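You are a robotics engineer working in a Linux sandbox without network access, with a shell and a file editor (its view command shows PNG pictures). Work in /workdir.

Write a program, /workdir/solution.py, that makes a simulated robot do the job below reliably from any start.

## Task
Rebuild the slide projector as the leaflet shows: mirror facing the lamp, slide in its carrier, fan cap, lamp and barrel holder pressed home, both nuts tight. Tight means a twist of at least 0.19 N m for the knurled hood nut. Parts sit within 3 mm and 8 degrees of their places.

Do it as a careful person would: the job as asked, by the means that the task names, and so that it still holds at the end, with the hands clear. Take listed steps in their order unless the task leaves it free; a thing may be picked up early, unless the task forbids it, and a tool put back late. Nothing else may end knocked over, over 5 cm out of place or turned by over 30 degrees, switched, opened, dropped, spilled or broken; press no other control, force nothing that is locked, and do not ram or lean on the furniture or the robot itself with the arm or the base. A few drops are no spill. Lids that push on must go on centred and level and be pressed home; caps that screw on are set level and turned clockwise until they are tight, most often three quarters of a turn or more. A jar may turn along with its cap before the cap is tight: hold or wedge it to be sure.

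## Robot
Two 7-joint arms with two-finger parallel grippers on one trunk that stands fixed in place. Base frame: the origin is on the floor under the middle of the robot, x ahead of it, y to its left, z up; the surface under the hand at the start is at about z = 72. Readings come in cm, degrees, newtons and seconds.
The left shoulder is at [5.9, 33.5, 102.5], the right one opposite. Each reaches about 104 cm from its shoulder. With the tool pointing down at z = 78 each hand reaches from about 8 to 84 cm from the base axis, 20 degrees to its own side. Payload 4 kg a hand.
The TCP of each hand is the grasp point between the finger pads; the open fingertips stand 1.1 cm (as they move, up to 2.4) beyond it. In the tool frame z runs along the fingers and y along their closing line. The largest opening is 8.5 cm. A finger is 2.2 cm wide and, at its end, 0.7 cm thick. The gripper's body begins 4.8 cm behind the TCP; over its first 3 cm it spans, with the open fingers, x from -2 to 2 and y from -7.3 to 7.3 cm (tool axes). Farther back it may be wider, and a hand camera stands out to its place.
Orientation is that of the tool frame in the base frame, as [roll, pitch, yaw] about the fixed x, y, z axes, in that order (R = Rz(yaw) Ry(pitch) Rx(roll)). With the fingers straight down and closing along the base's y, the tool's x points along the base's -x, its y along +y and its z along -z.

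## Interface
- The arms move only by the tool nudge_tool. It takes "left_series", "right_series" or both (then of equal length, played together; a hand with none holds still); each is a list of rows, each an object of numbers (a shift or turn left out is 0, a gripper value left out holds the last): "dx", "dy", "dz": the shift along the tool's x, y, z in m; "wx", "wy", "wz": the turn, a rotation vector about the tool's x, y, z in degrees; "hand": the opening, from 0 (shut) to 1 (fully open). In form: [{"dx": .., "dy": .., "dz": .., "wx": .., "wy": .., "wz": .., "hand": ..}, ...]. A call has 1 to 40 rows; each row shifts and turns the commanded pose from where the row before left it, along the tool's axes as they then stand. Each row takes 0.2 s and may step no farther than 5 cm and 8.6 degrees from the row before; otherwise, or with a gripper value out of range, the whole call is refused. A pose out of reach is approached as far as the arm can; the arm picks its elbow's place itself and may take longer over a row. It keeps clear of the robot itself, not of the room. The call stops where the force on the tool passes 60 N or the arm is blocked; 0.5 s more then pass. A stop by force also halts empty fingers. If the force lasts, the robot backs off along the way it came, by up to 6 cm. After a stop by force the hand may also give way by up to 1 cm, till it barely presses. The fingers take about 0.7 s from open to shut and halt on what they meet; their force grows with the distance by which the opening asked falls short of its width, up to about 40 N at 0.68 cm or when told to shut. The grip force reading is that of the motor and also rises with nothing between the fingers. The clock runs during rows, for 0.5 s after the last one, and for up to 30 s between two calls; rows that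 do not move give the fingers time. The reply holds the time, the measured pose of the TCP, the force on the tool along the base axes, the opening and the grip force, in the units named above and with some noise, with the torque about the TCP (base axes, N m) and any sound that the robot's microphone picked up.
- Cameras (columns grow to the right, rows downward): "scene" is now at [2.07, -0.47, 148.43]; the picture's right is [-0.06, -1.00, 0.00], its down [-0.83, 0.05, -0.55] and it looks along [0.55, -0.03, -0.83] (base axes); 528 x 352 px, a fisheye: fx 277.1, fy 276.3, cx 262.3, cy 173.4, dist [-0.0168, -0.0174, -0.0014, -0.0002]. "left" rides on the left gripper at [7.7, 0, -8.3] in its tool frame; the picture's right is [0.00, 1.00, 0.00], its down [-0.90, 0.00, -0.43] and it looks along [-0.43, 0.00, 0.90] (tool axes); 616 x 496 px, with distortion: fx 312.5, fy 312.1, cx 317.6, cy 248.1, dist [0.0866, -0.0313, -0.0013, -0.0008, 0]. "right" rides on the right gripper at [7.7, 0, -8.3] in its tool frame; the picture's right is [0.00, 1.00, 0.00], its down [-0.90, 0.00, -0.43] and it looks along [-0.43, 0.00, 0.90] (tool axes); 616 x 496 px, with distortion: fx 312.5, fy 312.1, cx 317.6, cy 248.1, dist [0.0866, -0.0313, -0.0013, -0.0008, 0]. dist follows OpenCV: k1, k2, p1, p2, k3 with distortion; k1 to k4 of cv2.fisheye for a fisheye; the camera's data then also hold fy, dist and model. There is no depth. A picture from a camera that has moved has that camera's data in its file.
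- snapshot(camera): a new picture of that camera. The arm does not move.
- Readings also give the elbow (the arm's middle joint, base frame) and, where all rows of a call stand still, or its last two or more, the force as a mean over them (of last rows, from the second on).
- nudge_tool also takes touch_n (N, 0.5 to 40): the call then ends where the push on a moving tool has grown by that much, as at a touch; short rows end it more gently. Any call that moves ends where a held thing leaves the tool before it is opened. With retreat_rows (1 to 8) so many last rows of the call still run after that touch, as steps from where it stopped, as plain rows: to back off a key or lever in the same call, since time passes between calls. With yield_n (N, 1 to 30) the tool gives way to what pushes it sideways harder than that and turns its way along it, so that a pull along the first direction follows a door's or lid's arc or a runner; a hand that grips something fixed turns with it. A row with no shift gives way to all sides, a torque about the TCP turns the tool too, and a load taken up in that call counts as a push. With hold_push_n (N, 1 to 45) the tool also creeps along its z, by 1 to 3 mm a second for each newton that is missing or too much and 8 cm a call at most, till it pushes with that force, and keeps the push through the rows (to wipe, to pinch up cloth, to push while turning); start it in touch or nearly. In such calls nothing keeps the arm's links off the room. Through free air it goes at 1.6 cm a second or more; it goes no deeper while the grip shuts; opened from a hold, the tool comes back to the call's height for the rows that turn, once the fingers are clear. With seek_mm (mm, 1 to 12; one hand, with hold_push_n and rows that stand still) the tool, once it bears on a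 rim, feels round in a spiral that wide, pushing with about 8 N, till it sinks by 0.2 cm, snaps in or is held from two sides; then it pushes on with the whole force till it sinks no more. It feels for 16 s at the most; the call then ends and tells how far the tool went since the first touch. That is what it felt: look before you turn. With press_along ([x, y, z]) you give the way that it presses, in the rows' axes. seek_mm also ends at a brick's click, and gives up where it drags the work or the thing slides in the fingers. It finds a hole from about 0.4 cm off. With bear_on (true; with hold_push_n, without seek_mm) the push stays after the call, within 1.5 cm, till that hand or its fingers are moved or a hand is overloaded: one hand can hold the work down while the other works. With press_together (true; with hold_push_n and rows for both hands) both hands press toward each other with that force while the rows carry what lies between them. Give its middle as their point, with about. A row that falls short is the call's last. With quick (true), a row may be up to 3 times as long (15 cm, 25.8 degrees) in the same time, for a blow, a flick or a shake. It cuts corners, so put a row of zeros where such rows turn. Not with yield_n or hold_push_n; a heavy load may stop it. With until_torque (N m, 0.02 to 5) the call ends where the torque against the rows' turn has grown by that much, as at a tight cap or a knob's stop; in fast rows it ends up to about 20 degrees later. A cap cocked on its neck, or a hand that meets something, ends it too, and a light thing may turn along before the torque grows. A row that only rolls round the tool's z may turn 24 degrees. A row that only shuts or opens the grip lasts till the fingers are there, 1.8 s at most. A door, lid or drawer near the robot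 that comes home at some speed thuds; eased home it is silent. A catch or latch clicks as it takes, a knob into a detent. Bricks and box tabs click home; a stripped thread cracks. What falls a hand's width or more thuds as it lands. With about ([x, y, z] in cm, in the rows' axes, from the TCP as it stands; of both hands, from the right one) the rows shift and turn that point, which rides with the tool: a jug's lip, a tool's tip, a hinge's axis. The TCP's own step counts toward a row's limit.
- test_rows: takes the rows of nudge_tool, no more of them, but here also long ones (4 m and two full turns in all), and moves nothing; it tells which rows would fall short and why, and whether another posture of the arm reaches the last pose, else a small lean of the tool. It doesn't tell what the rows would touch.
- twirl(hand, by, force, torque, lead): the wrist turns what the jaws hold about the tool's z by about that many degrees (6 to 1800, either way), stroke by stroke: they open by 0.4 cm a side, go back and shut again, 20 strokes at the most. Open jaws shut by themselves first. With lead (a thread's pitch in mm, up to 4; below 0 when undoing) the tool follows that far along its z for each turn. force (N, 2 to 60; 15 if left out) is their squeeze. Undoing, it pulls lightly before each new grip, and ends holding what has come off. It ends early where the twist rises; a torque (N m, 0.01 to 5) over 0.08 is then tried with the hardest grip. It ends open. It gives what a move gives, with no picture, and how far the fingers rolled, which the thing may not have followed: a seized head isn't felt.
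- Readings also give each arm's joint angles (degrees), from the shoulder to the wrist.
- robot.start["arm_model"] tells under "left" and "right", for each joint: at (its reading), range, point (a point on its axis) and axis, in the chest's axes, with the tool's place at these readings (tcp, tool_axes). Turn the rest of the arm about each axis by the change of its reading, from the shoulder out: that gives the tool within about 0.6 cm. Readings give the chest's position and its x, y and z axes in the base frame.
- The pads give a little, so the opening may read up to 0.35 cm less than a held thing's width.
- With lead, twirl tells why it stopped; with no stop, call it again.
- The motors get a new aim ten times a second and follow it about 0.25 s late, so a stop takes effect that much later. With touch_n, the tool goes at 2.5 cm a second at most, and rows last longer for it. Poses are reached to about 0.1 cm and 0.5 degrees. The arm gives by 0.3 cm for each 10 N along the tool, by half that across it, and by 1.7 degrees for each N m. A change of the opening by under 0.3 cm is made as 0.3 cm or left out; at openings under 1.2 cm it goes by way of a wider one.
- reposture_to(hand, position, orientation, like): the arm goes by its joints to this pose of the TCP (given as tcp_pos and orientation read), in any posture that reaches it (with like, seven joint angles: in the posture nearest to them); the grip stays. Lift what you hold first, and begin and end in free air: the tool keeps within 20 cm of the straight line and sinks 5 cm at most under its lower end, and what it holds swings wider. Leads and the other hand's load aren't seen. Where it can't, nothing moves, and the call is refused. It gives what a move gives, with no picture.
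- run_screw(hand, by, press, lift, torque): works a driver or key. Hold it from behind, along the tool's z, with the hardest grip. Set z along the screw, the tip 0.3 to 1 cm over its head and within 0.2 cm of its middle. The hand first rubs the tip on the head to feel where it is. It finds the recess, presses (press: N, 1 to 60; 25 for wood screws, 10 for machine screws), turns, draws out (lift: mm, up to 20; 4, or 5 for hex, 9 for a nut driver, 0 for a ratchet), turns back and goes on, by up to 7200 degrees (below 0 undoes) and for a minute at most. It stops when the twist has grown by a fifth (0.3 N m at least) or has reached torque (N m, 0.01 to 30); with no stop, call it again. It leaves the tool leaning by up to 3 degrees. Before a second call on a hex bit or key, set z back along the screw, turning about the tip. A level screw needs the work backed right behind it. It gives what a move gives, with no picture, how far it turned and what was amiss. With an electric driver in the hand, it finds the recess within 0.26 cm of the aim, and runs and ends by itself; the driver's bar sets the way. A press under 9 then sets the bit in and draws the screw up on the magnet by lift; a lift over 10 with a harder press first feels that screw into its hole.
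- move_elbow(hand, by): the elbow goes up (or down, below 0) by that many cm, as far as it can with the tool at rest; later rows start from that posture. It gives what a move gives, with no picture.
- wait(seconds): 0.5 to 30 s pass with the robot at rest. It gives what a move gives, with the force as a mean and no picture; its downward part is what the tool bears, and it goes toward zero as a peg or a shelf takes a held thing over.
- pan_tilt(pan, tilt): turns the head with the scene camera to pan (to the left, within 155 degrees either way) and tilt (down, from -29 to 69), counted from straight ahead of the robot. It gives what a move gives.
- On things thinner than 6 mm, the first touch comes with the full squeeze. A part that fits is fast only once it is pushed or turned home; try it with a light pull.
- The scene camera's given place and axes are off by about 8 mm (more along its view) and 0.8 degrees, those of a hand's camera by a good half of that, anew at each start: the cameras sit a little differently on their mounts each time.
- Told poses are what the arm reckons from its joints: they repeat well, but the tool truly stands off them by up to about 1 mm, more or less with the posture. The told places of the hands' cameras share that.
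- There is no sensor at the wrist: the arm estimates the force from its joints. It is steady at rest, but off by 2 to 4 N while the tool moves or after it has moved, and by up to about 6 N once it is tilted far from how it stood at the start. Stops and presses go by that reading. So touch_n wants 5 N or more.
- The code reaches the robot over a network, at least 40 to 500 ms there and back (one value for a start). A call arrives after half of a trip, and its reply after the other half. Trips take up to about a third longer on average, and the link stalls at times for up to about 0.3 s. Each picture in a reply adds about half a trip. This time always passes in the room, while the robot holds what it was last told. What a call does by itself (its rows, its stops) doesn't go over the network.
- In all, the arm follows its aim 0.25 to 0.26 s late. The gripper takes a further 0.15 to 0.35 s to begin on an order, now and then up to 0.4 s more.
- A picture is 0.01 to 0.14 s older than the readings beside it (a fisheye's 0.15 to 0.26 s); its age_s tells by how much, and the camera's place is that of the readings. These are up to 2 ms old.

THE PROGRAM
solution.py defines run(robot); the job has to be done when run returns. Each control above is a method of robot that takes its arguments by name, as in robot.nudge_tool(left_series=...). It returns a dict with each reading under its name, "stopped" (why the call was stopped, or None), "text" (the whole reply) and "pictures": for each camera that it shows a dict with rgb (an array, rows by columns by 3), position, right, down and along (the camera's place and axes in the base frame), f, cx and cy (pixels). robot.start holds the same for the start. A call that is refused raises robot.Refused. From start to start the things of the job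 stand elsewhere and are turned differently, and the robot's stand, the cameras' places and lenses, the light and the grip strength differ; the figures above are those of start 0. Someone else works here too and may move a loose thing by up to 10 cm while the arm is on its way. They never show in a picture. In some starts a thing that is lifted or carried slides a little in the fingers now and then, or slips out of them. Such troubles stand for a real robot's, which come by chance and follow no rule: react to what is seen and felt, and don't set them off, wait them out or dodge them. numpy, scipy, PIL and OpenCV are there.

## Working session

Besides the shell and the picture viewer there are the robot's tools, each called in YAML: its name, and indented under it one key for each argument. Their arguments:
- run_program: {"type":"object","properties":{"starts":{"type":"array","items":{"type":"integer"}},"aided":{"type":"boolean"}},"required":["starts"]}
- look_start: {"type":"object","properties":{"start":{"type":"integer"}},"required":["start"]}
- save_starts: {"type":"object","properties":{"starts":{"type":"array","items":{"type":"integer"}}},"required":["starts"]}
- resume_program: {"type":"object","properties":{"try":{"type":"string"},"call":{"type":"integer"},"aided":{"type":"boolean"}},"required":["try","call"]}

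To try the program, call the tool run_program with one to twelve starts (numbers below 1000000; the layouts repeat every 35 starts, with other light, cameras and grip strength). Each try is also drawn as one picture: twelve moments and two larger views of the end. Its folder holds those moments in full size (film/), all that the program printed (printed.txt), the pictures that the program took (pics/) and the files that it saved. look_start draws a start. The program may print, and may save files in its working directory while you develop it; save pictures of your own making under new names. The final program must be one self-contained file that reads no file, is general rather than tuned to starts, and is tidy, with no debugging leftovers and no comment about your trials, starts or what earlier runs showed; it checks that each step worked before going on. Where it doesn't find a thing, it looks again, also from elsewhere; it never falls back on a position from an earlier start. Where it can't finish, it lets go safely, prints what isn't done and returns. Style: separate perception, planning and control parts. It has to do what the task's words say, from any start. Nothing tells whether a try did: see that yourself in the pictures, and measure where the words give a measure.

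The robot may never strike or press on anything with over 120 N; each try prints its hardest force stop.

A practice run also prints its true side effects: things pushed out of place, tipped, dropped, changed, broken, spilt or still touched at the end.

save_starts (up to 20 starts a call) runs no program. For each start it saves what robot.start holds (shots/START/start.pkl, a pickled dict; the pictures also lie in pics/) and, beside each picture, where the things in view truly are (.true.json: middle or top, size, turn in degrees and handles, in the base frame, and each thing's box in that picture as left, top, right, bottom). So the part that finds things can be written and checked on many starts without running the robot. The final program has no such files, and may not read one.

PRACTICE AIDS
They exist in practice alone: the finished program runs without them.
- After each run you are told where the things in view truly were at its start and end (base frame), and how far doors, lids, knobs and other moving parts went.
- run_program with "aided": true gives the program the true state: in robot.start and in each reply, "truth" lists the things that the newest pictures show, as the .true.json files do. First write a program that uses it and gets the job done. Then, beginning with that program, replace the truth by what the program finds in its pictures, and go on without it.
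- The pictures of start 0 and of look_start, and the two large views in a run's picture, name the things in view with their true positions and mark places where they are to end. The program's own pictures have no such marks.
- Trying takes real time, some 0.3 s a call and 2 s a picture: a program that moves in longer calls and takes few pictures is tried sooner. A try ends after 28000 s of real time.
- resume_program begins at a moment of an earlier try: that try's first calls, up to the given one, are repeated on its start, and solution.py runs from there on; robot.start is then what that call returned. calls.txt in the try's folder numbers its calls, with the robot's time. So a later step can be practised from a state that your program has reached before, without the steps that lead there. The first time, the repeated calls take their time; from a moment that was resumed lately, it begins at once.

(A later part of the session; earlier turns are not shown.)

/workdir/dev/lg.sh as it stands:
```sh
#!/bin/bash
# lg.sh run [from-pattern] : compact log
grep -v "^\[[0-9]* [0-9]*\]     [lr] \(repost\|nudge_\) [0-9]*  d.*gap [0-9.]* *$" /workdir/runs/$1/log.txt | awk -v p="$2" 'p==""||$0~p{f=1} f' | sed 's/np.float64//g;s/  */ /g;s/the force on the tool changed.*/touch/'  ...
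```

```bash
cd /workdir; sed -n 120,175p runs/022_start2/log.txt | sed 's/np.float64//g;s/  */ /g' | cut -c1-220; echo; sed -n 165,200p runs/022_start9/log.txt | sed 's/np.float64//g;s/  */ /g' | cut -c1-220
```

```text
[118 234] r nudge_ 1 d [ 0.02 -0.02 -0.02] miss [ 0.02 -0.02 -0.02 -0. -0. -0.1 ] F [-1.3 0.7 -0.8] gap 8.48 
[119 236] r nudge_ 5 d [ 1.2 0.03 -1.29] miss [ 0.02 -0.01 -0.01 -0.1 -0.1 -0.28] F [-1.4 0.2 0.9] gap 8.48 
[122 238] r nudge_ 2 d [-0.04 0.06 4.07] miss [-0.04 0.06 0.01 0.1 -0.1 -0.02] F [-0.4 -0.3 -2.1] gap 8.48 
[123 246] r repost 0 d [-2.18 0.54 0.01] miss [-0.02 0.01 0.02 -0.04 0.14 0.08] F [-0.6 -0.9 -1.4] gap 8.48 
[124 246] r nudge_ 1 d [ 0.08 0.09 -3.84] miss [ 0.06 0.1 0.18 0.09 -0.05 0.02] F [-0.2 -0.9 1.9] gap 8.48 
[126 247] refine [121, 126] sup 0.65 seen 418 col 0.39 ft 1.0 m 0.51 [ 0.01 -0. 0. -0.61 -0.08 -0.32]
[126 247] located fan cap [ 59.55 1.79 78.69 -0. -0. -150.1 ] off goal [0.03 0.02 0.04] 0.0 true-fit [-0.05 0.01 0.03]
[126 247] == lamp real 219
[127 250] r nudge_ 9 d [ 11.33 -17.53 -0.08] miss [-0.07 -0.03 -0.08 0. -0.1 -0.01] F [ 0.2 0.2 -0.8] gap 8.48 
[128 251] r nudge_ 2 d [ 0.05 0.03 -4.44] miss [-0.02 0. 0. 0. -0.1 -0.01] F [0. 0.1 0.1] gap 8.48 
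[131 256] r repost 0 d [-2.07 0.26 -0.26] miss [ 0.01 0.01 -0.02 0.1 0.1 0.02] F [ 0.3 -0.5 1.3] gap 8.48 
[133 257] refine [130, 133] sup 0.79 seen 837 col 0.58 ft 1.0 m 0.79 [-0.01 0.02 0.08 0.88 0.63 0.82]
[133 257] near sup 0.79 seen 834 col 0.58 ft 1.0 m 0.79 [ 72.16 -14.53 73.29 124.41 10.62 -120.91]
[133 257] located lamp [ 72.17 -14.53 73.23 122.58 10.47 -122.65] off goal [ 10.35 -10.07 -5.34] 115.2 true-fit [ 0. -0. -0.03]
[133 257] plan True ('right', (10.6), (2.3), 'lean 30 cam -0.5 hd -171', 'lean 60 cam +0.9 hd 90')
[133 257] - grasp
[134 264] r repost 0 d [ 0.83 -0.26 -0.84] miss [-0.01 -0. -0.02 0.18 -0.07 -0.18] F [-0.4 -1.3 0.6] gap 8.48 
[136 265] refine [136] sup 0.76 seen 418 col 0.32 ft 1.0 m 0.54 [-0.11 0.05 0.01 0.13 -0.62 -0.06]
[137 267] r nudge_ 1 d [0. 0. 0.] miss [ 0.01 0.02 0.01 0.18 -0.07 -0.18] F [-0.4 -1.3 0.5] gap 3.56 
[138 269] r nudge_ 4 {'touch_n': 12} d [-0.12 0.04 -4.8 ] miss [ 0. 0.01 0.03 0.16 -0.08 -0.11] F [-0.8 -1.7 1.5] gap 3.56 
[139 271] r nudge_ 5 {'touch_n': 7} d [-0.01 0.06 -1.22] miss [-0.01 0.07 0.01 0.14 0.02 -0.11] F [0.6 0.2 2.2] gap 3.56 
[140 272] r nudge_ 1 d [0. 0. 0.] miss [-0.01 0.07 0.01 0.14 0.02 -0.11] F [0.6 0.2 2.2] gap 0.0 
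[140 272] !! SETBACK the lamp is not in the fingers
[140 272] - clear_hand
[141 274] r nudge_ 1 d [0. 0. 0.] miss [-0.01 0.07 0.01 0.14 0.02 -0.11] F [0.6 0.2 2.2] gap 3.01 
[142 275] r nudge_ 3 d [ 0.04 -0.08 4.56] miss [ 0.03 -0.01 0.07 0.07 -0.09 -0.16] F [-0.5 -0.6 -0.5] gap 3.01 
[142 275] == lamp real 236
[143 276] r nudge_ 1 d [ 0. 0.01 -0.03] miss [ 0.03 -0. 0.04 0.07 -0.09 -0.16] F [-0.6 -0.2 -0.1] gap 8.51 
[144 277] r nudge_ 1 d [-0.02 0. 2.7 ] miss [-0.02 0. 0.03 0.09 0.01 0.05] F [-0.1 -0.2 -0.6] gap 8.51 
[145 282] r repost 0 d [ 1.08 0.1 -0.08] miss [-0.07 0.01 -0.05 0.01 0.22 0.12] F [-1.4 -1.3 0.4] gap 8.51 
[148 288] r repost 0 d [ 1.97 -0.85 -0.28] miss [-0.05 -0. -0.05 0. 0. -0.1 ] F [-0.4 -0.2 -1.2] gap 8.51 
[150 288] refine [147, 150] sup 0.08 seen 976 col -0.91 ft 1.0 m 0.00 [-0.12 0.07 -0.1 -0.16 2.67 -3.58]
[150 288] near sup 0.00 seen 0 col 0.00 ft 1.0 m 0.00 None
[150 288] near sup 0.79 seen 951 col 0.56 ft 1.0 m 0.78 [ 76.23 -20.75 73.24 -97.73 -16.62 66.71]
[150 288] search lamp sup 0.79 seen 951 col 0.56 ft 1.0 m 0.78 [ 76.23 -20.75 73.24 -97.73 -16.62 66.71]
[151 292] r nudge_ 5 d [ 2.55 -3.49 0.17] miss [ 0. 0.03 -0.02 0. -0.2 0.2 ] F [-0.6 0.1 -0.4] gap 8.51 
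[154 298] r repost 0 d [ 0.26 -2.13 -0.27] miss [ 0.01 0.01 -0.03 -0.1 0.2 0.13] F [-0.3 0.9 0.3] gap 8.51 
[156 298] refine [153, 156] sup 0.75 seen 1001 col 0.59 ft 1.0 m 0.77 [ 0.02 -0.05 0.04 1.72 -1.09 -0.06]
[156 298] near sup 0.75 seen 1002 col 0.60 ft 1.0 m 0.77 [ 76.25 -20.79 73.28 -97.56 -16.79 66.37]
[156 298] located lamp [ 76.25 -20.79 73.22 -96.02 -16.53 67.06] off goal [ 14.86 -14.59 -5.34] 90.0 true-fit [-0.01 0.02 -0.02]
[156 298] plan True ('right', (10.9), (2.3), 'lean 34 cam +0.5 hd -46', 'lean 60 cam -0.9 hd -50')
[156 298] - grasp
[157 302] r nudge_ 1 d [ 0. -0.07 3.99] miss [ 0. -0.07 -0.01 0. 0. 0. ] F [-0.5 -0.1 0.5] gap 8.51 
[158 305] r repost 0 d [-1.4 2.5 0.03] miss [-0.02 0. 0.02 -0.03 0. -0.19] F [ 1.7 -1.7 -0.7] gap 8.51 
[159 306] r nudge_ 2 d [ 0.02 0.02 -4.92] miss [ 0. 0.02 0.05 -0.03 0. -0.19] F [-0.7 -1. 1.3] gap 8.51 
[161 307] refine [161] sup 0.78 seen 492 col 0.69 ft 1.0 m 0.77 [-0.06 0.06 -0.01 0.14 -0.13 0.28]
[162 309] r nudge_ 1 d [0. 0.01 0.01] miss [-0.02 0.01 -0.01 -0.03 0. -0.19] F [-0.5 -1.1 0. ] gap 3.56 
[163 312] r nudge_ 4 {'touch_n': 12} d [-0.04 0.06 -4.87] miss [ 0.02 0.03 -0.07 -0.17 0.25 -0.02] F [-0.2 0. 0.5] gap 3.56 
[164 313] r nudge_ 5 {'touch_n': 7} d [-0.02 0.01 -1.14] miss [-0. 0.04 -0.01 -0.18 0.12 0.03] F [-0.5 -1.7 3.3] gap 3.56 
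[165 314] r nudge_ 1 d [-0.02 0.01 -0.01] miss [-0.02 0.05 -0.02 -0.11 0.19 0.03] F [-0.6 -1.8 2.1] gap 2.29 
[166 316] r nudge_ 3 d [ 0.01 -0.05 4. ] miss [-0.01 0. -0.02 -0.11 0.19 0.03] F [-0.2 -1.4 -0.5] gap 2.29 
[168 316] hand v168 sup 0.74 seen 532 col 0.62 ft 1.0 m 0.73 [ 0.01 -0.02 0.05 -0.68 -0.09 -0.74] true-fit [ 0.05 -0.07 -0.03]
[168 316] - insert
[169 318] r nudge_ 4 d [-5.92 -1.25 13.8 ] miss [-0.06 0.02 -0.09 0. 0. 0. ] F [ 1. -0.8 -0.7] gap 2.29 
[170 324] r repost 0 d [-6.24 13.88 0.09] miss [-0.02 0.01 0. -0.18 -0.02 0. ] F [-1.2 0.3 -1.4] gap 2.29 
[171 325] r nudge_ 2 d [ 0.04 0.04 -7.94] miss [ 0.02 0.05 0.06 -0.12 -0.1 0.03] F [-2.6 -0.8 -0.9] gap 2.29 

[160 362] == lamp real 277
[161 364] l nudge_ 1 d [-0.01 0.02 4.02] miss [-0.01 0.02 0.02 0. 0. 0. ] F [-2.1 -0.3 -0.6] gap 8.49 
[162 366] l repost 0 d [ 15.86 -17.1 0. ] miss [ 0.01 0.03 0.02 0.19 -0. -0.13] F [-1. -0.6 0. ] gap 8.49 
[163 367] l nudge_ 3 d [-0.05 -0.01 -8.92] miss [-0.04 0.02 -0.03 0.19 -0. -0.13] F [ 1.4 -1.1 0.6] gap 8.49 
[166 371] l repost 0 d [-2.8 -0.06 -1.36] miss [-0.01 -0.06 0.02 0.08 -0. -0.14] F [ 0.4 -0.9 0.3] gap 8.49 
[168 372] refine [165, 168] sup 0.79 seen 968 col 0.69 ft 1.0 m 0.82 [-0.01 0. 0.02 1.09 -2.23 -0.74]
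[168 372] near sup 0.79 seen 965 col 0.70 ft 1.0 m 0.82 [ 77.21 -6.23 73.3 -32.43 86.77 30.12]
[168 372] located lamp [ 77.21 -6.23 73.26 -31.84 85.71 30.44] off goal [19.42 -9.99 -5.37] 100.7 true-fit [-0.07 -0.04 -0.06]
[168 372] plan False ('right', (2.7), (2.3), 'lean 15 cam +0.3 hd 40', 'lean 15 cam +0.3 hd 0')
[168 372] - grasp
[169 381] l repost 0 d [-37.5 54.81 21.49] miss [ 0.02 0.02 -0.03 0.2 -0. -0.1 ] F [ 0.5 -0.6 0.1] gap 8.49 
[170 385] r repost 0 d [ 43.34 45.54 -21.02] miss [-0.01 0.05 -0.03 -0.24 -0.07 -0.14] F [ 1.3 1. -0.6] gap 8.51 
[172 386] refine [172] sup 0.79 seen 467 col 0.71 ft 1.0 m 0.78 [ 0. 0.03 -0.03 0.18 -0.21 0.11]
[173 388] r nudge_ 1 d [ 0. -0.01 0.01] miss [-0.02 0.03 0.01 -0.17 -0.01 -0.21] F [ 0.7 1.2 -1. ] gap 3.52 
[174 390] r nudge_ 4 {'touch_n': 12} d [ 0.01 -0.02 -4.91] miss [-0.01 -0.03 -0.08 -0.17 -0.01 -0.32] F [0.6 1.6 0.4] gap 3.52 
[175 392] r nudge_ 5 {'touch_n': 7} d [ 0. 0.03 -1.16] miss [-0.01 0. -0.04 -0.17 -0.01 -0.32] F [0.7 1.7 0.8] gap 3.52 
[176 393] r nudge_ 1 d [0. 0.02 0.03] miss [-0.01 0.02 -0.01 -0.17 -0.01 0.28] F [ 0.5 1.1 -0.1] gap 0.0 
[176 393] !! SETBACK the lamp is not in the fingers
[176 393] - clear_hand
[177 394] r nudge_ 1 d [0. 0. 0.] miss [-0.01 0.02 -0.01 -0.17 -0.01 0.28] F [0.5 1. 0. ] gap 2.99 
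[178 396] r nudge_ 3 d [-0.05 -0.02 4.52] miss [-0.06 0. 0.01 -0.17 -0.01 0.28] F [ 0.9 1.3 -1.4] gap 2.99 
[178 396] == lamp real 296
[179 397] r nudge_ 1 d [ 0.03 -0.01 -0.06] miss [-0.03 -0.01 -0.05 -0.17 -0.01 0.18] F [ 1.1 0.8 -0.2] gap 8.51 
[180 398] r nudge_ 2 d [-2.58 -1.59 2.54] miss [-0.04 -0.02 0.01 -0.21 -0.01 -0.17] F [ 1.2 0.5 -1. ] gap 8.51 
[183 407] r repost 0 d [0.1 1.32 0.06] miss [-0.02 0.01 -0.03 -0.1 -0.2 -0.22] F [ 0.7 1.6 -0.9] gap 8.51 
[185 408] refine [182, 185] sup 0.04 seen 973 col -0.97 ft 1.0 m 0.00 [ 0.62 -0.14 0.18 -0.14 0.16 -2.18]
[185 408] near sup 0.00 seen 0 col 0.00 ft 1.0 m 0.00 None
[185 408] near sup 0.75 seen 845 col 0.63 ft 1.0 m 0.77 [ 70.53 -12.87 73.22 -19.18 92.12 44.83]
[185 408] search lamp sup 0.75 seen 845 col 0.63 ft 1.0 m 0.77 [ 70.53 -12.87 73.22 -19.18 92.12 44.83]
[186 413] r repost 0 d [-4.44 -6.93 0.24] miss [-0.01 -0.04 0.02 -0.26 -0.15 -0.2 ] F [ 0.6 2.2 -1.2] gap 8.51 
[189 421] r repost 0 d [-0.37 0.28 0.04] miss [-0.04 0.06 0.03 -0. -0. 0.1 ] F [ 0. 0.2 -1. ] gap 8.51 
[191 422] refine [188, 191] sup 0.82 seen 915 col 0.66 ft 1.0 m 0.84 [-0. 0.04 0.01 3.4 2.77 -0.18]
[191 422] near sup 0.79 seen 913 col 0.67 ft 1.0 m 0.81 [ 70.54 -12.83 73.19 -99.13 3.09 -72.78]
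[191 422] located lamp [ 70.53 -12.83 73.19 -15.49 92.41 48.35] off goal [ 12.72 -16.57 -5.43] 93.3 true-fit [ 0.03 -0.06 0.01]
[191 422] plan False ('right', (4.2), (2.3), 'lean 19 cam +0.3 hd 38', 'lean 18 cam +0.3 hd 3')
[191 422] - grasp
```

```bash
cd /workdir; sed -n 40,66p runs/022_start5/log.txt | sed 's/np.float64//g;s/  */ /g' | cut -c1-220; echo; sed -n 580,612p runs/022_start5/log.txt | sed 's/np.float64//g;s/  */ /g' | cut -c1-220; echo;  sed -n 350,385p runs/022_start6/log.txt | sed 's/np.float64//g;s/  */ /g' | cut -c1-220
```

```text
[51 135] r repost 0 d [-1.54 0.93 0.03] miss [ 0.01 0. -0.01 0.2 -0.1 -0.08] F [ 1.5 -0.1 -1.3] gap 8.51 
[53 136] refine [50, 53] sup 0.82 seen 2156 col 0.36 ft 1.0 m 0.69 [-0.01 0.01 -0.02 0.35 0.14 -0.08]
[53 136] near sup 0.82 seen 2151 col 0.36 ft 1.0 m 0.69 [ 60.29 -41.41 72.02 0.27 0.17 -5.39]
[53 136] located fan wheel [ 60.29 -41.41 72.02 0. 0. -5.39] off goal [ 5.83 -48.21 -4.12] 0.0 true-fit [ 0.01 0.01 -0.01]
[53 136] plan True ('right', (1.2), (1.6), 'lean 0 cam -0.0 hd -5', 'lean 0 cam -0.0 hd 0')
[53 136] - grasp
[54 142] r repost 0 d [-5.93 -0.99 0.19] miss [ 0.02 0.01 -0. 0.01 0.1 -0.01] F [ 2.1 -1.4 -1.5] gap 8.51 
[55 143] r nudge_ 2 d [ 5.95 -0.87 -0.07] miss [ 0.04 0. -0.07 0.02 0.2 -0.01] F [ 1.5 -0.5 -0.6] gap 8.51 
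[57 144] refine [57] sup 0.83 seen 1138 col 0.43 ft 1.0 m 0.74 [-0.02 -0.01 -0.03 0.38 0.01 -0.07]
[58 146] r nudge_ 1 d [0.01 0. 0. ] miss [-0.01 0.01 0.01 0.01 0.1 -0.01] F [ 1.6 -0.1 -0.6] gap 2.75 
[59 148] r nudge_ 4 {'touch_n': 12} d [ 0.03 0.06 -4.84] miss [ 0.04 0.09 -0.01 0.01 0.1 0.06] F [1. 0.1 1.4] gap 2.75 
[60 150] r nudge_ 5 {'touch_n': 7} d [ 0. -0.08 -1.29] miss [ 0.04 0.01 -0.1 0.01 0.1 0.06] F [ 0.2 -2.2 -1.1] gap 2.75 
[61 151] r nudge_ 1 d [ 0.01 -0.02 0.03] miss [ 0.05 -0.01 -0.07 0.01 0.1 0.06] F [ 0.4 -2. -1.2] gap 0.0 
[61 151] !! SETBACK the fan wheel is not in the fingers
[61 151] - clear_hand
[62 153] r nudge_ 1 d [0. 0. 0.] miss [ 0.05 -0.01 -0.07 0.01 0.1 0.06] F [ 0.3 -1.9 -1.1] gap 2.28 
[63 154] r nudge_ 3 d [-0.04 0.05 4.1 ] miss [ 0.01 0.04 0.03 -0. -0. 0.06] F [1.3 0.8 0. ] gap 2.28 
[63 154] == fan wheel real 163
[64 156] r nudge_ 1 d [ 0.02 0. -0.02] miss [0.03 0.04 0.01 0.01 0.1 0.06] F [ 1.3 0.9 -0.2] gap 8.51 
[65 158] r nudge_ 6 d [1.65 0.92 1.76] miss [ 0.03 0.04 -0.01 -0.04 -0.14 0.22] F [ 0.8 -1.3 -2. ] gap 8.51 
[68 162] r repost 0 d [-1.67 0.95 0.01] miss [-0.07 0.06 -0.01 -0.2 -0.2 0.03] F [ 2.6 -0.6 -0.6] gap 8.51 
[70 163] refine [67, 70] sup 0.18 seen 2219 col -0.56 ft 0.6 m 0.00 [ -0.09 -0.33 -0.27 -13.03 2.19 -3.5 ]
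[70 163] near sup 0.84 seen 2159 col 0.38 ft 1.0 m 0.71 [ 63.04 -42.71 71.98 0.39 0.09 39.96]
[70 163] located fan wheel [ 63.04 -42.72 71.98 0. 0. 39.96] off goal [ 8.58 -49.51 -4.16] 0.0 true-fit [0.06 0.02 0.03]
[70 163] plan True ('right', (1.2), (1.6), 'lean 0 cam -0.0 hd -5', 'lean 0 cam -0.0 hd 0')
[70 163] - grasp
[71 165] r nudge_ 3 d [-0.02 0.02 8.25] miss [-0.02 0.02 0.03 0. 0. 0. ] F [ 0.6 0.2 -0.3] gap 8.51 

[546 1366] r nudge_ 2 d [-0.05 -0.03 -4.14] miss [-0.04 0.02 -0.02 -0.14 0.04 0.19] F [ 1.7 -0.9 0.7] gap 8.51 
[549 1368] r nudge_ 1 d [-0.03 -0.03 4. ] miss [-0.03 -0.03 0. 0.05 -0.09 -0. ] F [ 2.7 -1.4 -0.7] gap 8.51 
[550 1374] r repost 0 d [-1.83 1.19 -0.02] miss [ 0.03 -0.06 -0.02 0.14 0.04 0.02] F [ 2.2 -0.5 1.4] gap 8.51 
[551 1376] r nudge_ 2 d [-0.08 0.11 -4.28] miss [-0.05 0.05 -0.02 0.14 0.04 0.02] F [ 1.6 -2.6 0.7] gap 8.51 
[553 1376] refine [548, 553] sup 0.76 seen 1290 col 0.43 ft 1.0 m 0.68 [-0.03 -0.03 0.03 2.1 0.37 0.01]
[553 1376] near sup 0.77 seen 1287 col 0.43 ft 1.0 m 0.68 [ 46.62 -7.28 74.03 121.11 6.51 -130.11]
[553 1376] located lens barrel [ 46.62 -7.28 73.98 120.01 6.45 -131.11] off goal [-10.94 7.36 -4.26] 85.5 true-fit [ 0.01 0.02 -0.04]
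[553 1376] plan True ('right', (3.1), (3.95), 'lean 5 cam +0.1 hd -175', 'lean 0 cam +0.0 hd -90')
[553 1376] - grasp
[554 1382] r repost 0 d [ 1.76 -1.31 -1.34] miss [ 0.02 0.01 0.03 -0.02 -0. -0.23] F [ 0.4 -0.1 -0.3] gap 8.51 
[556 1383] refine [556] sup 0.81 seen 755 col 0.49 ft 1.0 m 0.74 [ 0. 0.01 0.05 0.02 -0.6 0.11]
[557 1385] r nudge_ 1 d [0. 0. 0.01] miss [ 0.02 0.01 0.04 -0.02 -0. -0.23] F [ 0.4 -0.1 -0.3] gap 5.11 
[558 1387] r nudge_ 4 {'touch_n': 12} d [-0.1 0.03 -4.82] miss [-0.08 0.03 0. 0. 0.1 0.26] F [ 0.8 -0.8 1. ] gap 5.11 
[559 1389] r nudge_ 5 {'touch_n': 7} d [ 0.06 -0.03 -1.18] miss [-0.02 -0. 0.02 0.01 0. 0.26] F [0.6 0.4 1.3] gap 5.11 
[560 1391] r nudge_ 1 d [ 0. -0.01 -0.01] miss [-0.02 -0.01 0.01 0.01 0. 0.16] F [0.5 0.3 1.2] gap 4.01 
[561 1392] r nudge_ 4 d [ 0.02 -0.04 4.87] miss [-0. -0.05 -0.12 0.02 -0.1 0.16] F [ 1.9 -1.2 -1.5] gap 0.65 the held thing left the tool; the commanded pose is now the 
[563 1393] !! SETBACK the lens barrel is not in the fingers
[563 1393] - clear_hand
[564 1395] r nudge_ 1 d [0. 0. 0.] miss [0. 0. 0.01 0. 0. 0.1 ] F [ 2. 0. -1.1] gap 4.64 
[565 1396] r nudge_ 3 d [0.05 0.01 3.99] miss [0.05 0.01 0. 0. 0. 0. ] F [ 1.7 -2.2 -1.9] gap 4.64 
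[565 1396] == lens barrel real 969
[566 1397] r nudge_ 1 d [ 0. -0.01 0.02] miss [0.05 0. 0.02 0. 0. 0.1 ] F [ 1.6 -2.2 -1.8] gap 8.51 
[567 1398] r nudge_ 1 d [ 0.37 0.15 -1.26] miss [-0.01 0.07 0.05 0.2 0.2 0.28] F [ 0.4 -0.6 1.2] gap 8.51 
[570 1400] r nudge_ 2 d [0.06 0. 4.03] miss [ 0.06 0. 0.03 0.1 0. -0.01] F [ 1.7 -0.9 -1.3] gap 8.51 
[571 1409] r repost 0 d [-0.31 -0.07 0.01] miss [-0.01 0.04 0.04 0.04 0.14 -0.09] F [ 0.1 -1.1 -1.8] gap 8.51 
[572 1410] r nudge_ 2 d [ 0.01 -0.07 -4.07] miss [-0. -0.03 -0.01 0.07 0.27 0.02] F [1.1 0.1 1.6] gap 8.51 
[574 1411] refine [569, 574] sup 0.20 seen 1276 col -0.10 ft 1.0 m 0.08 [-0.16 -0.27 -0.35 -0.01 5.11 -2.92]
[574 1411] near sup 0.73 seen 1243 col 0.44 ft 1.0 m 0.66 [ 46.89 -9.45 74.01 117.37 6.87 -125.74]
[574 1411] located lens barrel [ 46.89 -9.45 73.96 116.34 6.81 -126.62] off goal [-10.65 4.98 -4.27] 81.3 true-fit [-0.08 0.01 -0.03]
[574 1411] plan True ('right', (3.2), (3.95), 'lean 10 cam +0.2 hd 9', 'lean 15 cam +0.3 hd 90')
[574 1411] - grasp
[575 1416] r repost 0 d [ 0.85 -2.09 -1.65] miss [ 0.01 0.03 -0.02 -0.07 0.08 0.24] F [ 2.4 -1.8 -0.9] gap 8.51 
[577 1417] refine [577] sup 0.74 seen 612 col 0.31 ft 1.0 m 0.54 [ 0. 0.03 0.07 0.22 -0.27 0.1 ]

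[337 625] l repost 0 d [ 4.88 3.72 -1.5 ] miss [-0.04 -0.04 -0.02 0.05 0.19 0.16] F [-1.6 -1.1 0.6] gap 8.48 
[339 626] refine [339] sup 0.82 seen 1069 col 0.83 ft 1.0 m 0.85 [-0.03 -0.07 0.03 -0.44 0.59 0.09]
[340 628] l nudge_ 1 d [0. 0. 0.01] miss [-0.04 -0.04 0. 0.13 0.17 0.21] F [-2. -0.7 0.5] gap 5.2 
[341 630] l nudge_ 4 {'touch_n': 12} d [ 0.05 0.05 -4.79] miss [-0.01 0.04 -0.02 0.13 0.17 0.13] F [-2. 0.3 0.5] gap 5.2 
[342 632] l nudge_ 5 {'touch_n': 7} d [ 0.06 -0.08 -1.27] miss [ 0.05 -0.04 -0.09 0.13 0.17 0.13] F [-0.1 0.2 -0.4] gap 5.2 
[343 633] l nudge_ 1 d [ 0.01 -0.02 0.11] miss [ 0.06 -0.06 0.02 0.13 0.17 0.03] F [-0.7 -0.2 -0.3] gap 4.0 
[344 636] l nudge_ 10 d [-0.24 0.07 13.73] miss [-0.18 0.01 -0.25 0.2 -0.26 0.03] F [-0.3 -1.3 -3.1] gap 4.0 
[346 636] hand v346 sup 0.70 seen 965 col 0.75 ft 1.0 m 0.72 [0.01 0.02 0.25 0.06 1.42 0.14] true-fit [-0.01 0.01 0.12]
[346 636] - insert
[347 638] l nudge_ 3 d [-6. 0.8 8.55] miss [-0.06 -0.07 -0.36 0.08 0.29 0. ] F [-0.7 -1.2 -3. ] gap 4.0 
[348 639] l repost 0 d [0.08 0.09 0.37] miss [0.02 0.02 0.01 0. 0. 0. ] F [-0.7 0. -1.9] gap 4.0 
[349 643] l repost 0 d [-20.72 -24.78 -0.05] miss [ 0.03 0.01 -0.04 -0.18 0.1 0.23] F [-0.5 -0.6 -2.2] gap 4.0 
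[350 644] l nudge_ 2 d [ 0.03 0.04 -7.91] miss [ 0.06 0.05 0.05 -0.18 -0.07 0.13] F [-0.8 0.9 -2.5] gap 4.0 
[352 645] hand v352 sup 0.67 seen 1010 col 0.61 ft 1.0 m 0.69 [ 0.02 0. -0.04 -0.18 0.33 -0.08] true-fit [ 0.06 -0.05 0.09]
[352 645] base sup 0.00 seen 0 col 0.00 ft 1.0 m 0.00 [0. 0. 0. 0. 0. 0.]
[352 645] !! SETBACK the base is no longer where it was
[352 645] - clear_hand
[353 646] l nudge_ 3 d [-0.09 -0.05 3.99] miss [-0.05 -0.02 0. 0.02 -0.07 0.13] F [-0.5 -0.1 -2.6] gap 4.0 
[353 646] - set_down
[354 648] l nudge_ 7 d [-19.28 -11.95 -14.68] miss [ 0.04 -0.03 0. -0.24 -0.03 0.03] F [ 0.6 0. -2.2] gap 4.0 
[356 649] hand v356 sup 0.76 seen 945 col 0.70 ft 1.0 m 0.79 [-0.04 0. -0.1 -0.28 -0.85 -0.03] true-fit [-0.02 -0.03 0.02]
[357 651] l nudge_ 3 {'touch_n': 12} d [ 0.06 0.17 -3.27] miss [ 0.05 0.04 0. -0.07 -0.06 0.02] F [ 0.9 -0.6 -2. ] gap 4.0 
[358 653] l nudge_ 5 {'touch_n': 7} d [-0.02 -0.04 -0.73] miss [ 0.03 0. 0.37 -0.16 0.27 0.02] F [ 0.1 -0.7 -0.5] gap 4.0 the force on the tool changed by as much as was asked; the c
[358 653] part in base frame [ 7.33 -20.01 0.03 -0.17 -0.2 -45.01]
[358 653] - let_go
[359 654] l nudge_ 1 d [-0.06 0. -0.03] miss [-0.06 0. -0.03 0.09 -0.34 -0. ] F [ 0.2 0.2 -0.2] gap 4.64 
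[360 655] l nudge_ 4 d [-0.01 0.02 5.99] miss [-0.07 0.02 -0.04 0.09 -0.34 -0. ] F [ 0.2 1. -0.3] gap 4.64 
[360 655] == hood real 442
[361 659] l repost 0 d [-9.24 64.81 13.43] miss [-0.11 0.06 0. -0.1 0. -0.1 ] F [ 0. -0.6 -0.8] gap 4.64 
[362 662] r repost 0 d [ 9.28 36.05 -10.42] miss [-0.07 0.04 -0.04 -0.12 0.19 -0.19] F [-1. 1. -0.1] gap 8.48 
[365 668] r repost 0 d [ 3.95 -4.21 -0.98] miss [ 0.04 0.04 -0.02 0. 0. -0.2 ] F [-1. 0.2 1.3] gap 8.48 
[367 669] refine [364, 367] sup 0.67 seen 2720 col 0.81 ft 1.0 m 0.72 [ 0.02 -0.05 0.02 -0.43 -0.44 0.1 ]
[367 669] near sup 0.67 seen 2714 col 0.81 ft 1.0 m 0.72 [ 44.5 -15.58 72.11 -0.08 -0.78 -134.88]
[367 669] located hood [ 44.49 -15.53 72.11 -0. -0. -134.88] off goal [-20.01 -11.62 -2.95] 44.9 true-fit [ 0.02 0.03 -0.11]
[367 669] plan True ('right', (0.8), (5.6), 'lean 0 cam +0.0 hd -45', 'lean 0 cam -0.0 hd 0')
[367 669] - grasp
```

```bash
cd /workdir; dev/lg.sh 022_start2 "== lens barrel" 210 | head -110
```

```text
[563 1367] == lens barrel real 943
[569 1377] refine [566, 569] sup 0.27 seen 1134 col 0.16 ft 1.0 m 0.17 [-0.14 0.18 0.04 2.73 -0.89 -1.25]
[569 1377] near sup 0.33 seen 991 col 0.39 ft 1.0 m 0.28 [ 75.82 -29.26 75.69 64.98 68.3 -68.85]
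[569 1377] near sup 0.35 seen 1043 col 0.40 ft 1.0 m 0.30 [ 75.88 -29.3 75.37 67.42 67.97 -69.7 ]
[569 1377] near sup 0.19 seen 94 col 0.24 ft 1.0 m 0.09 [ 96.88 -56.71 72.14 0.38 0.97 0.04]
[569 1377] near sup 0.44 seen 89 col 0.34 ft 0.3 m 0.07 [ 71.2 -49.74 73.13 0.07 -0.35 1.16]
[569 1377] near sup 0.06 seen 318 col 0.27 ft 1.0 m 0.04 [ 80.9 -62.23 73.82 -83.91 50.42 93.06]
[569 1377] search lens barrel sup 0.35 seen 1043 col 0.40 ft 1.0 m 0.30 [ 75.88 -29.3 75.37 67.42 67.97 -69.7 ]
[594 1412] search lens barrel sup 0.08 seen 916 col 0.35 ft 1.0 m 0.07 [ 57.8 21.9 77.95 -179.45 -0.41 9.62]
[631 1458] search lens barrel sup 0.22 seen 228 col 0.36 ft 1.0 m 0.15 [ 97.37 -57.43 73.86 48.82 71.94 -55.21]
[631 1458] !! SETBACK the lens barrel is not to be found
[631 1458] - clear_hand
[632 1460] == lens barrel real 993
[657 1489] search lens barrel sup 0.55 seen 656 col 0.28 ft 0.9 m 0.36 [ 75.44 -28.17 77.06 73.55 69.13 -70.32]
[664 1506] refine [661, 664] sup 0.31 seen 1126 col 0.13 ft 1.0 m 0.18 [-0.26 0.09 -0.16 3.4 -0.24 3.83]
[664 1506] near sup 0.81 seen 1086 col 0.57 ft 1.0 m 0.82 [ 76.09 -27.81 75.55 73.33 65.39 -72.56]
[664 1506] located lens barrel [ 76.09 -27.82 75.31 69.8 62.24 -74.72] off goal [ 16.24 -10.9 -2.92] 7.1 true-fit [-0.01 0.05 0.03]
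[664 1506] plan True ('right', (3.3), (3.95), 'lean 5 cam -0.1 hd 85', 'lean 0 cam -0.0 hd 90')
[664 1506] - grasp
[667 1518] refine [667] sup 0.60 seen 647 col 0.28 ft 1.0 m 0.43 [ 0.02 -0.07 0.05 1.63 -0.14 -0.6 ]
[669 1521] r nudge_ 4 {'touch_n': 12} d [-0.02 -0.09 -4.83] miss [ 0.01 0. -0.02 0.21 0.07 -0.07] F [-1.8 0.7 0.8] gap 5.11 
[670 1523] r nudge_ 5 {'touch_n': 7} d [-0.05 0.02 -1.26] miss [-0.04 0.02 -0.08 0.21 0.07 -0.07] F [-0.8 -0.1 2. ] gap 5.11 
[674 1527] hand v674 sup 0.71 seen 804 col 0.54 ft 1.0 m 0.69 [ 0.02 -0.02 -0.45 9.46 5.79 -0.71] true-fit [ 0.01 0.06 -0.07]
[674 1527] - insert
[677 1531] hand v677 sup 0.71 seen 801 col 0.37 ft 1.0 m 0.58 [ 0. 0. 0. 3.21 -0.01 -0.42] true-fit [ 0. 0.03 -0.05]
[677 1531] base sup 0.73 seen 1112 col 0.00 ft 1.0 m 0.35 [-0.07 0.01 -0.01 0. -0. 0.16]
[678 1534] r nudge_ 4 {'touch_n': 12} d [-0.23 0.02 -4.46] miss [-0.07 0.03 0.02 -0. -0.09 0.11] F [-1.5 0.3 -1.1] gap 4.0 
[680 1534] hand v680 sup 0.62 seen 801 col 0.38 ft 1.0 m 0.51 [ 0.02 -0.01 -0.02 0.07 0.18 -0.15] true-fit [ 0.03 -0.08 -0.01]
[680 1534] base sup 0.70 seen 2002 col 0.00 ft 1.0 m 0.34 [-0. 0.01 0.02 -0. -0. -0.03]
[682 1538] r nudge_ 9 {'touch_n': 7} d [ 0.02 -0.05 -1.58] miss [-0.01 -0.06 0.61 0.15 -0. 0.33] F [1. 0.3 0.7] gap 4.0 touch
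[682 1538] part in base frame [ 8.68 -0.03 6.84 -0.25 90.15 0.26]
[683 1540] r nudge_ 12 {'hold_push_n': 14} d [0.3 0.03 0.04] miss None F [-1.6 -1.1 13.5] gap 4.0 right_mean force=[-1.27, -0.93, 11.74]
[683 1540] part in base frame [ 8.64 0.28 6.9 -0.03 90.44 0.52]
[684 1557] r nudge_ 12 {'hold_push_n': 14, 'seek_mm': 3} d [ 0.06 0.12 -0.07] miss None F [-6. 0.3 5.2] gap 4.0 right_mean force=[-2.38, -0.44, 7.19] the right tool went since the first touch=[0.07, 0.12, -0.03
[686 1558] hand v686 sup 0.59 seen 807 col 0.22 ft 1.0 m 0.40 [ 0.03 -0.02 -0.2 0.16 2.05 -0.15] true-fit [ 0.04 -0.08 -0.06]
[688 1560] r nudge_ 1 {'touch_n': 12} d [-0.49 0.08 0.4 ] miss [ 0.02 0. 0.06 -0.19 -0.16 0.16] F [ 0. 0.5 -1.2] gap 4.0 
[690 1561] hand v690 sup 0.64 seen 801 col 0.16 ft 1.0 m 0.39 [-0.04 0.02 0.05 0.72 -0.27 0.06] true-fit [ 0.04 -0.04 -0.12]
[690 1561] base sup 0.67 seen 1847 col 0.00 ft 1.0 m 0.33 [-0.01 -0. 0.01 -0.01 -0.01 0.01]
[692 1564] r nudge_ 9 {'touch_n': 7} d [ 0.13 -0.17 -1.46] miss [ 0.13 -0.02 0.76 0.06 -0.26 -0.16] F [1.7 0.1 1.9] gap 4.0 touch
[692 1564] part in base frame [ 8.65 0.15 6.99 0.33 90.06 0.08]
[693 1567] r nudge_ 12 {'hold_push_n': 14} d [ 0.16 0.03 -0.08] miss None F [ 0.9 -1.5 12.4] gap 4.0 right_mean force=[0.68, -1.51, 11.28]
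[693 1567] part in base frame [ 8.61 0.31 6.92 0.39 90.25 0.34]
[694 1584] r nudge_ 12 {'hold_push_n': 14, 'seek_mm': 3} d [ 0.05 -0.53 -0.08] miss None F [1.1 0.2 4.8] gap 4.0 right_mean force=[-1.82, 0.29, 7.34] the right tool went since the first touch=[0.04, -0.54, -0.0
[696 1585] hand v696 sup 0.58 seen 815 col 0.31 ft 1.0 m 0.44 [ 0.03 -0. -0.4 1.01 4.05 -0.26] true-fit [ 0.06 -0.19 -0.09]
[698 1588] r nudge_ 1 {'touch_n': 12} d [-0.13 0.53 0.53] miss [ 0.04 -0.06 0.04 0.02 -0.04 -0. ] F [-1.7 0.1 -2.7] gap 4.0 
[700 1588] hand v700 sup 0.67 seen 809 col 0.16 ft 1.0 m 0.41 [-0.11 0. 0.13 -1.31 -0.57 0.38] true-fit [ 0.03 -0.01 -0.08]
[700 1588] base sup 0.67 seen 1595 col 0.00 ft 1.0 m 0.33 [-0.01 -0.01 -0.01 -0.01 0. 0.01]
[702 1592] r nudge_ 9 {'touch_n': 7} d [-0.04 0.04 -1.36] miss [-0.03 -0.01 0.81 -0.12 0.15 -0.27] F [-2. -0.4 2.2] gap 4.0 touch
[702 1592] part in base frame [ 8.63 -0.02 7.02 0.09 89.88 -0.32]
[703 1595] r nudge_ 12 {'hold_push_n': 14} d [ 0.01 0. -0.02] miss None F [-4.6 -1.8 12.3] gap 4.0 right_mean force=[-4.39, -1.73, 11.97]
[703 1595] part in base frame [ 8.63 -0.02 7.01 -0.04 89.99 -0.33]
[704 1608] r nudge_ 12 {'hold_push_n': 14, 'seek_mm': 3} d [-0.39 0.19 -0.22] miss None F [-2. 0.8 -0.5] gap 4.0 it sank and bears again, or is held from two sides; the comm right_mean force=[-2.83, -1.15, 7.36
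[706 1609] hand v706 sup 0.58 seen 815 col 0.10 ft 1.0 m 0.32 [ 0.16 0.02 -0.28 1.78 1.76 -0.19] true-fit [ 0.09 -0.23 -0.14]
[707 1611] !! SETBACK the lens barrel does not go in
[707 1611] - clear_hand
[708 1612] - set_down
[713 1617] hand v713 sup 0.71 seen 820 col 0.14 ft 1.0 m 0.42 [-0.19 0. 0.23 0.73 -1. 0. ] true-fit [-0.01 -0.03 0.01]
[714 1619] r nudge_ 3 {'touch_n': 12} d [-0.02 0.24 -3.09] miss [ 0.01 -0.01 -0.05 -0.15 0.18 -0.2 ] F [-0.8 0.2 -0.1] gap 4.0 
[715 1621] r nudge_ 5 {'touch_n': 7} d [ 0.08 0.03 -0.66] miss [ 0.09 0.02 0.39 -0.05 0.18 -0.3 ] F [-1.8 0.1 1.3] gap 4.0 touch
[715 1621] part in base frame [-11.34 -18.42 2.13 -11.09 84.54 -12.52]
[715 1621] - let_go
[717 1623] == lens barrel real 1128
[724 1632] refine [721, 724] sup 0.74 seen 1038 col 0.39 ft 1.0 m 0.62 [-0.42 -0.03 -0.13 0.1 7.59 -0.47]
[724 1632] near sup 0.76 seen 1040 col 0.40 ft 1.0 m 0.65 [ 40.67 3.04 73.92 66.15 64.72 -70.57]
[724 1632] located lens barrel [ 40.67 3.04 73.92 66.14 64.7 -70.58] off goal [-18.83 19.94 -4.32] 4.9 true-fit [-0.08 0.01 0.01]
[724 1632] plan True ('right', (2.1), (3.95), 'lean 5 cam -0.1 hd 90', 'lean 0 cam -0.0 hd 90')
[724 1632] - grasp
[727 1639] refine [727] sup 0.71 seen 635 col 0.28 ft 1.0 m 0.51 [ 0.05 -0.01 0.04 0.51 -0.05 -0.58]
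[729 1643] r nudge_ 4 {'touch_n': 12} d [ 0.02 -0.05 -4.82] miss [ 0. -0.01 -0.01 0.1 0.02 0.16] F [-1.1 0.2 1.1] gap 5.11 
[730 1644] r nudge_ 5 {'touch_n': 7} d [-0.05 0.02 -1.2 ] miss [-0.05 0.01 -0.01 0.1 0.02 0.16] F [-1.3 -0.2 0.4] gap 5.11 
[734 1648] hand v734 sup 0.74 seen 763 col 0.18 ft 1.0 m 0.47 [-0.03 -0.02 -0.14 -6.84 2.14 -0.27] true-fit [-0.04 -0.01 -0.07]
[734 1648] - insert
[739 1654] hand v739 sup 0.74 seen 778 col 0.19 ft 1.0 m 0.47 [ 0.01 0. -0.01 -1.26 0.03 0.11] true-fit [-0.01 0.02 -0.02]
[739 1654] base sup 0.71 seen 1068 col 0.00 ft 1.0 m 0.34 [ 0.03 0.01 0.01 0. 0. -0.07]
[740 1657] r nudge_ 4 {'touch_n': 12} d [ 0.03 0. -4.52] miss [-0.02 0.02 -0.01 0.16 -0.07 0.02] F [-1.3 0. 0.3] gap 3.96 
[742 1658] hand v742 sup 0.66 seen 794 col 0.40 ft 1.0 m 0.55 [ 0.01 0. -0.01 -1.95 0.05 0.14] true-fit [-0.02 0. -0.07]
[742 1658] base sup 0.70 seen 1928 col 0.00 ft 1.0 m 0.34 [ 0. -0.01 -0.01 -0. -0. 0.03]
[744 1661] r nudge_ 9 {'touch_n': 7} d [ 0.15 -0.09 -1.81] miss [ 0.12 0.01 0.36 0.39 -0.13 0.15] F [-0.1 -0.8 5.2] gap 3.96 
[745 1662] part in base frame [ 8.6 0.13 6.6 -0.01 90.49 0.22]
[745 1662] - let_go
[747 1665] == lens barrel real 1154
[754 1676] refine [751, 754] sup 0.61 seen 1016 col 0.44 ft 1.0 m 0.54 [-0.14 0.02 -0.03 0.23 0.22 -0.76]
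[754 1676] located lens barrel [ 59.53 -16.85 78.56 70.2 69.46 -69.53] off goal [-0.04 0.04 0.01] 0.9 true-fit [-0.09 0.01 -0.03]
[754 1676] == barrel holder real 1159
[760 1685] refine [757, 760] sup 0.82 seen 1500 col 0.28 ft 1.0 m 0.61 [ 0.02 -0.11 0.22 6.25 1.84 0.32]
[760 1685] near sup 0.74 seen 1442 col 0.28 ft 1.0 m 0.55 [ 68.97 -42.99 73.87 59.23 93.04 -44.51]
[760 1685] located barrel holder [ 69.01 -43. 73.98 60.59 94.6 -43.87] off goal [ 10.1 -24.89 -5.06] 110.1 true-fit [-0.04 -0.04 0. ]
[760 1685] plan False ('right', (2.9), (6.36), 'lean 3 cam +0.1 hd 115', 'lean 15 cam -0.3 hd 180')
[760 1685] - grasp
[764 1691] refine [764] sup 0.72 seen 916 col 0.23 ft 1.0 m 0.50 [ 0.02 -0.02 0. -0.41 -0.02 -0.11]
[766 1695] r nudge_ 4 {'touch_n': 12} d [-0.07 -0.03 -4.77] miss [-0.04 0.02 0.02 -0.1 0.12 0.12] F [-2.8 0.1 0.9] gap 7.63 
[767 1696] r nudge_ 5 {'touch_n': 7} d [ 0.04 0.01 -1.2 ] miss [ 0. 0.03 0.02 -0.01 0.17 0.22] F [-1.1 -0.1 1.9] gap 7.63 
[771 1701] hand v771 sup 0.68 seen 1249 col 0.30 ft 1.0 m 0.52 [-0.02 -0.01 0.03 -0.32 -0.31 -0.01] true-fit [-0.07 0.07 -0.03]
[771 1701] - set_down
[776 1708] hand v776 sup 0.69 seen 1247 col 0.15 ft 1.0 m 0.42 [ 0.01 0. 0.01 0.3 0.68 -0.02] true-fit [ 0.1 0.04 -0.07]
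[777 1710] r nudge_ 3 {'touch_n': 12} d [ 0.08 -0.02 -3.2 ] miss [ 0. -0.05 -0.04 0.01 0.18 -0.07] F [-1.2 -0.2 1.1] gap 6.41 
[778 1712] r nudge_ 5 {'touch_n': 7} d [ 0. 0.08 -0.74] miss [0. 0.03 0.32 0.01 0.18 0.03] F [-0.9 0.8 2.3] gap 6.41 touch
[778 1712] part in base frame [ -8.29 -20.13 0.77 -69.45 69.48 69.33]
[778 1712] - let_go
[780 1715] == barrel holder real 1180
[787 1726] refine [784, 787] sup 0.78 seen 1495 col 0.45 ft 1.0 m 0.71 [ 0.04 -0.02 -0.04 -0.28 0.4 -0.1 ]
[787 1726] near sup 0.79 seen 1482 col 0.45 ft 1.0 m 0.71 [39.47 0.01 72.68 -0.16 90.58 -0.28]
[787 1726] located barrel holder [39.47 0.01 72.67 0.06 90. -0.06] off goal [-18.5 19.48 -5.89] 120.0 true-fit [-0.04 -0.01 0.03]
[787 1726] plan True ('right', (7.0), (6.36), 'lean 30 cam +0.5 hd 180', 'lean 60 cam -0.9 hd -90')
[787 1726] - grasp
[791 1738] refine [791] sup 0.83 seen 791 col 0.54 ft 1.0 m 0.80 [-0.01 0. 0.01 0.14 0.55 -0.05]
[793 1741] r nudge_ 4 {'touch_n': 12} d [ 0.01 -0.01 -4.77] miss [-0.02 -0.02 0.03 -0.26 0. -0.13] F [-0.8 1. 1. ] gap 7.6 
[794 1743] r nudge_ 5 {'touch_n': 7} d [ 0.01 0.01 -1.23] miss [-0.01 -0.01 -0. -0.26 0. -0.13] F [-0.6 -0.5 0.6] gap 7.6 
[798 1747] hand v798 sup 0.79 seen 1006 col 0.29 ft 1.0 m 0.59 [ 0.07 -0.02 0.08 -0.12 0.57 -0.21] true-fit [ 0.02 -0.02 -0.03]
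[798 1747] - insert
```

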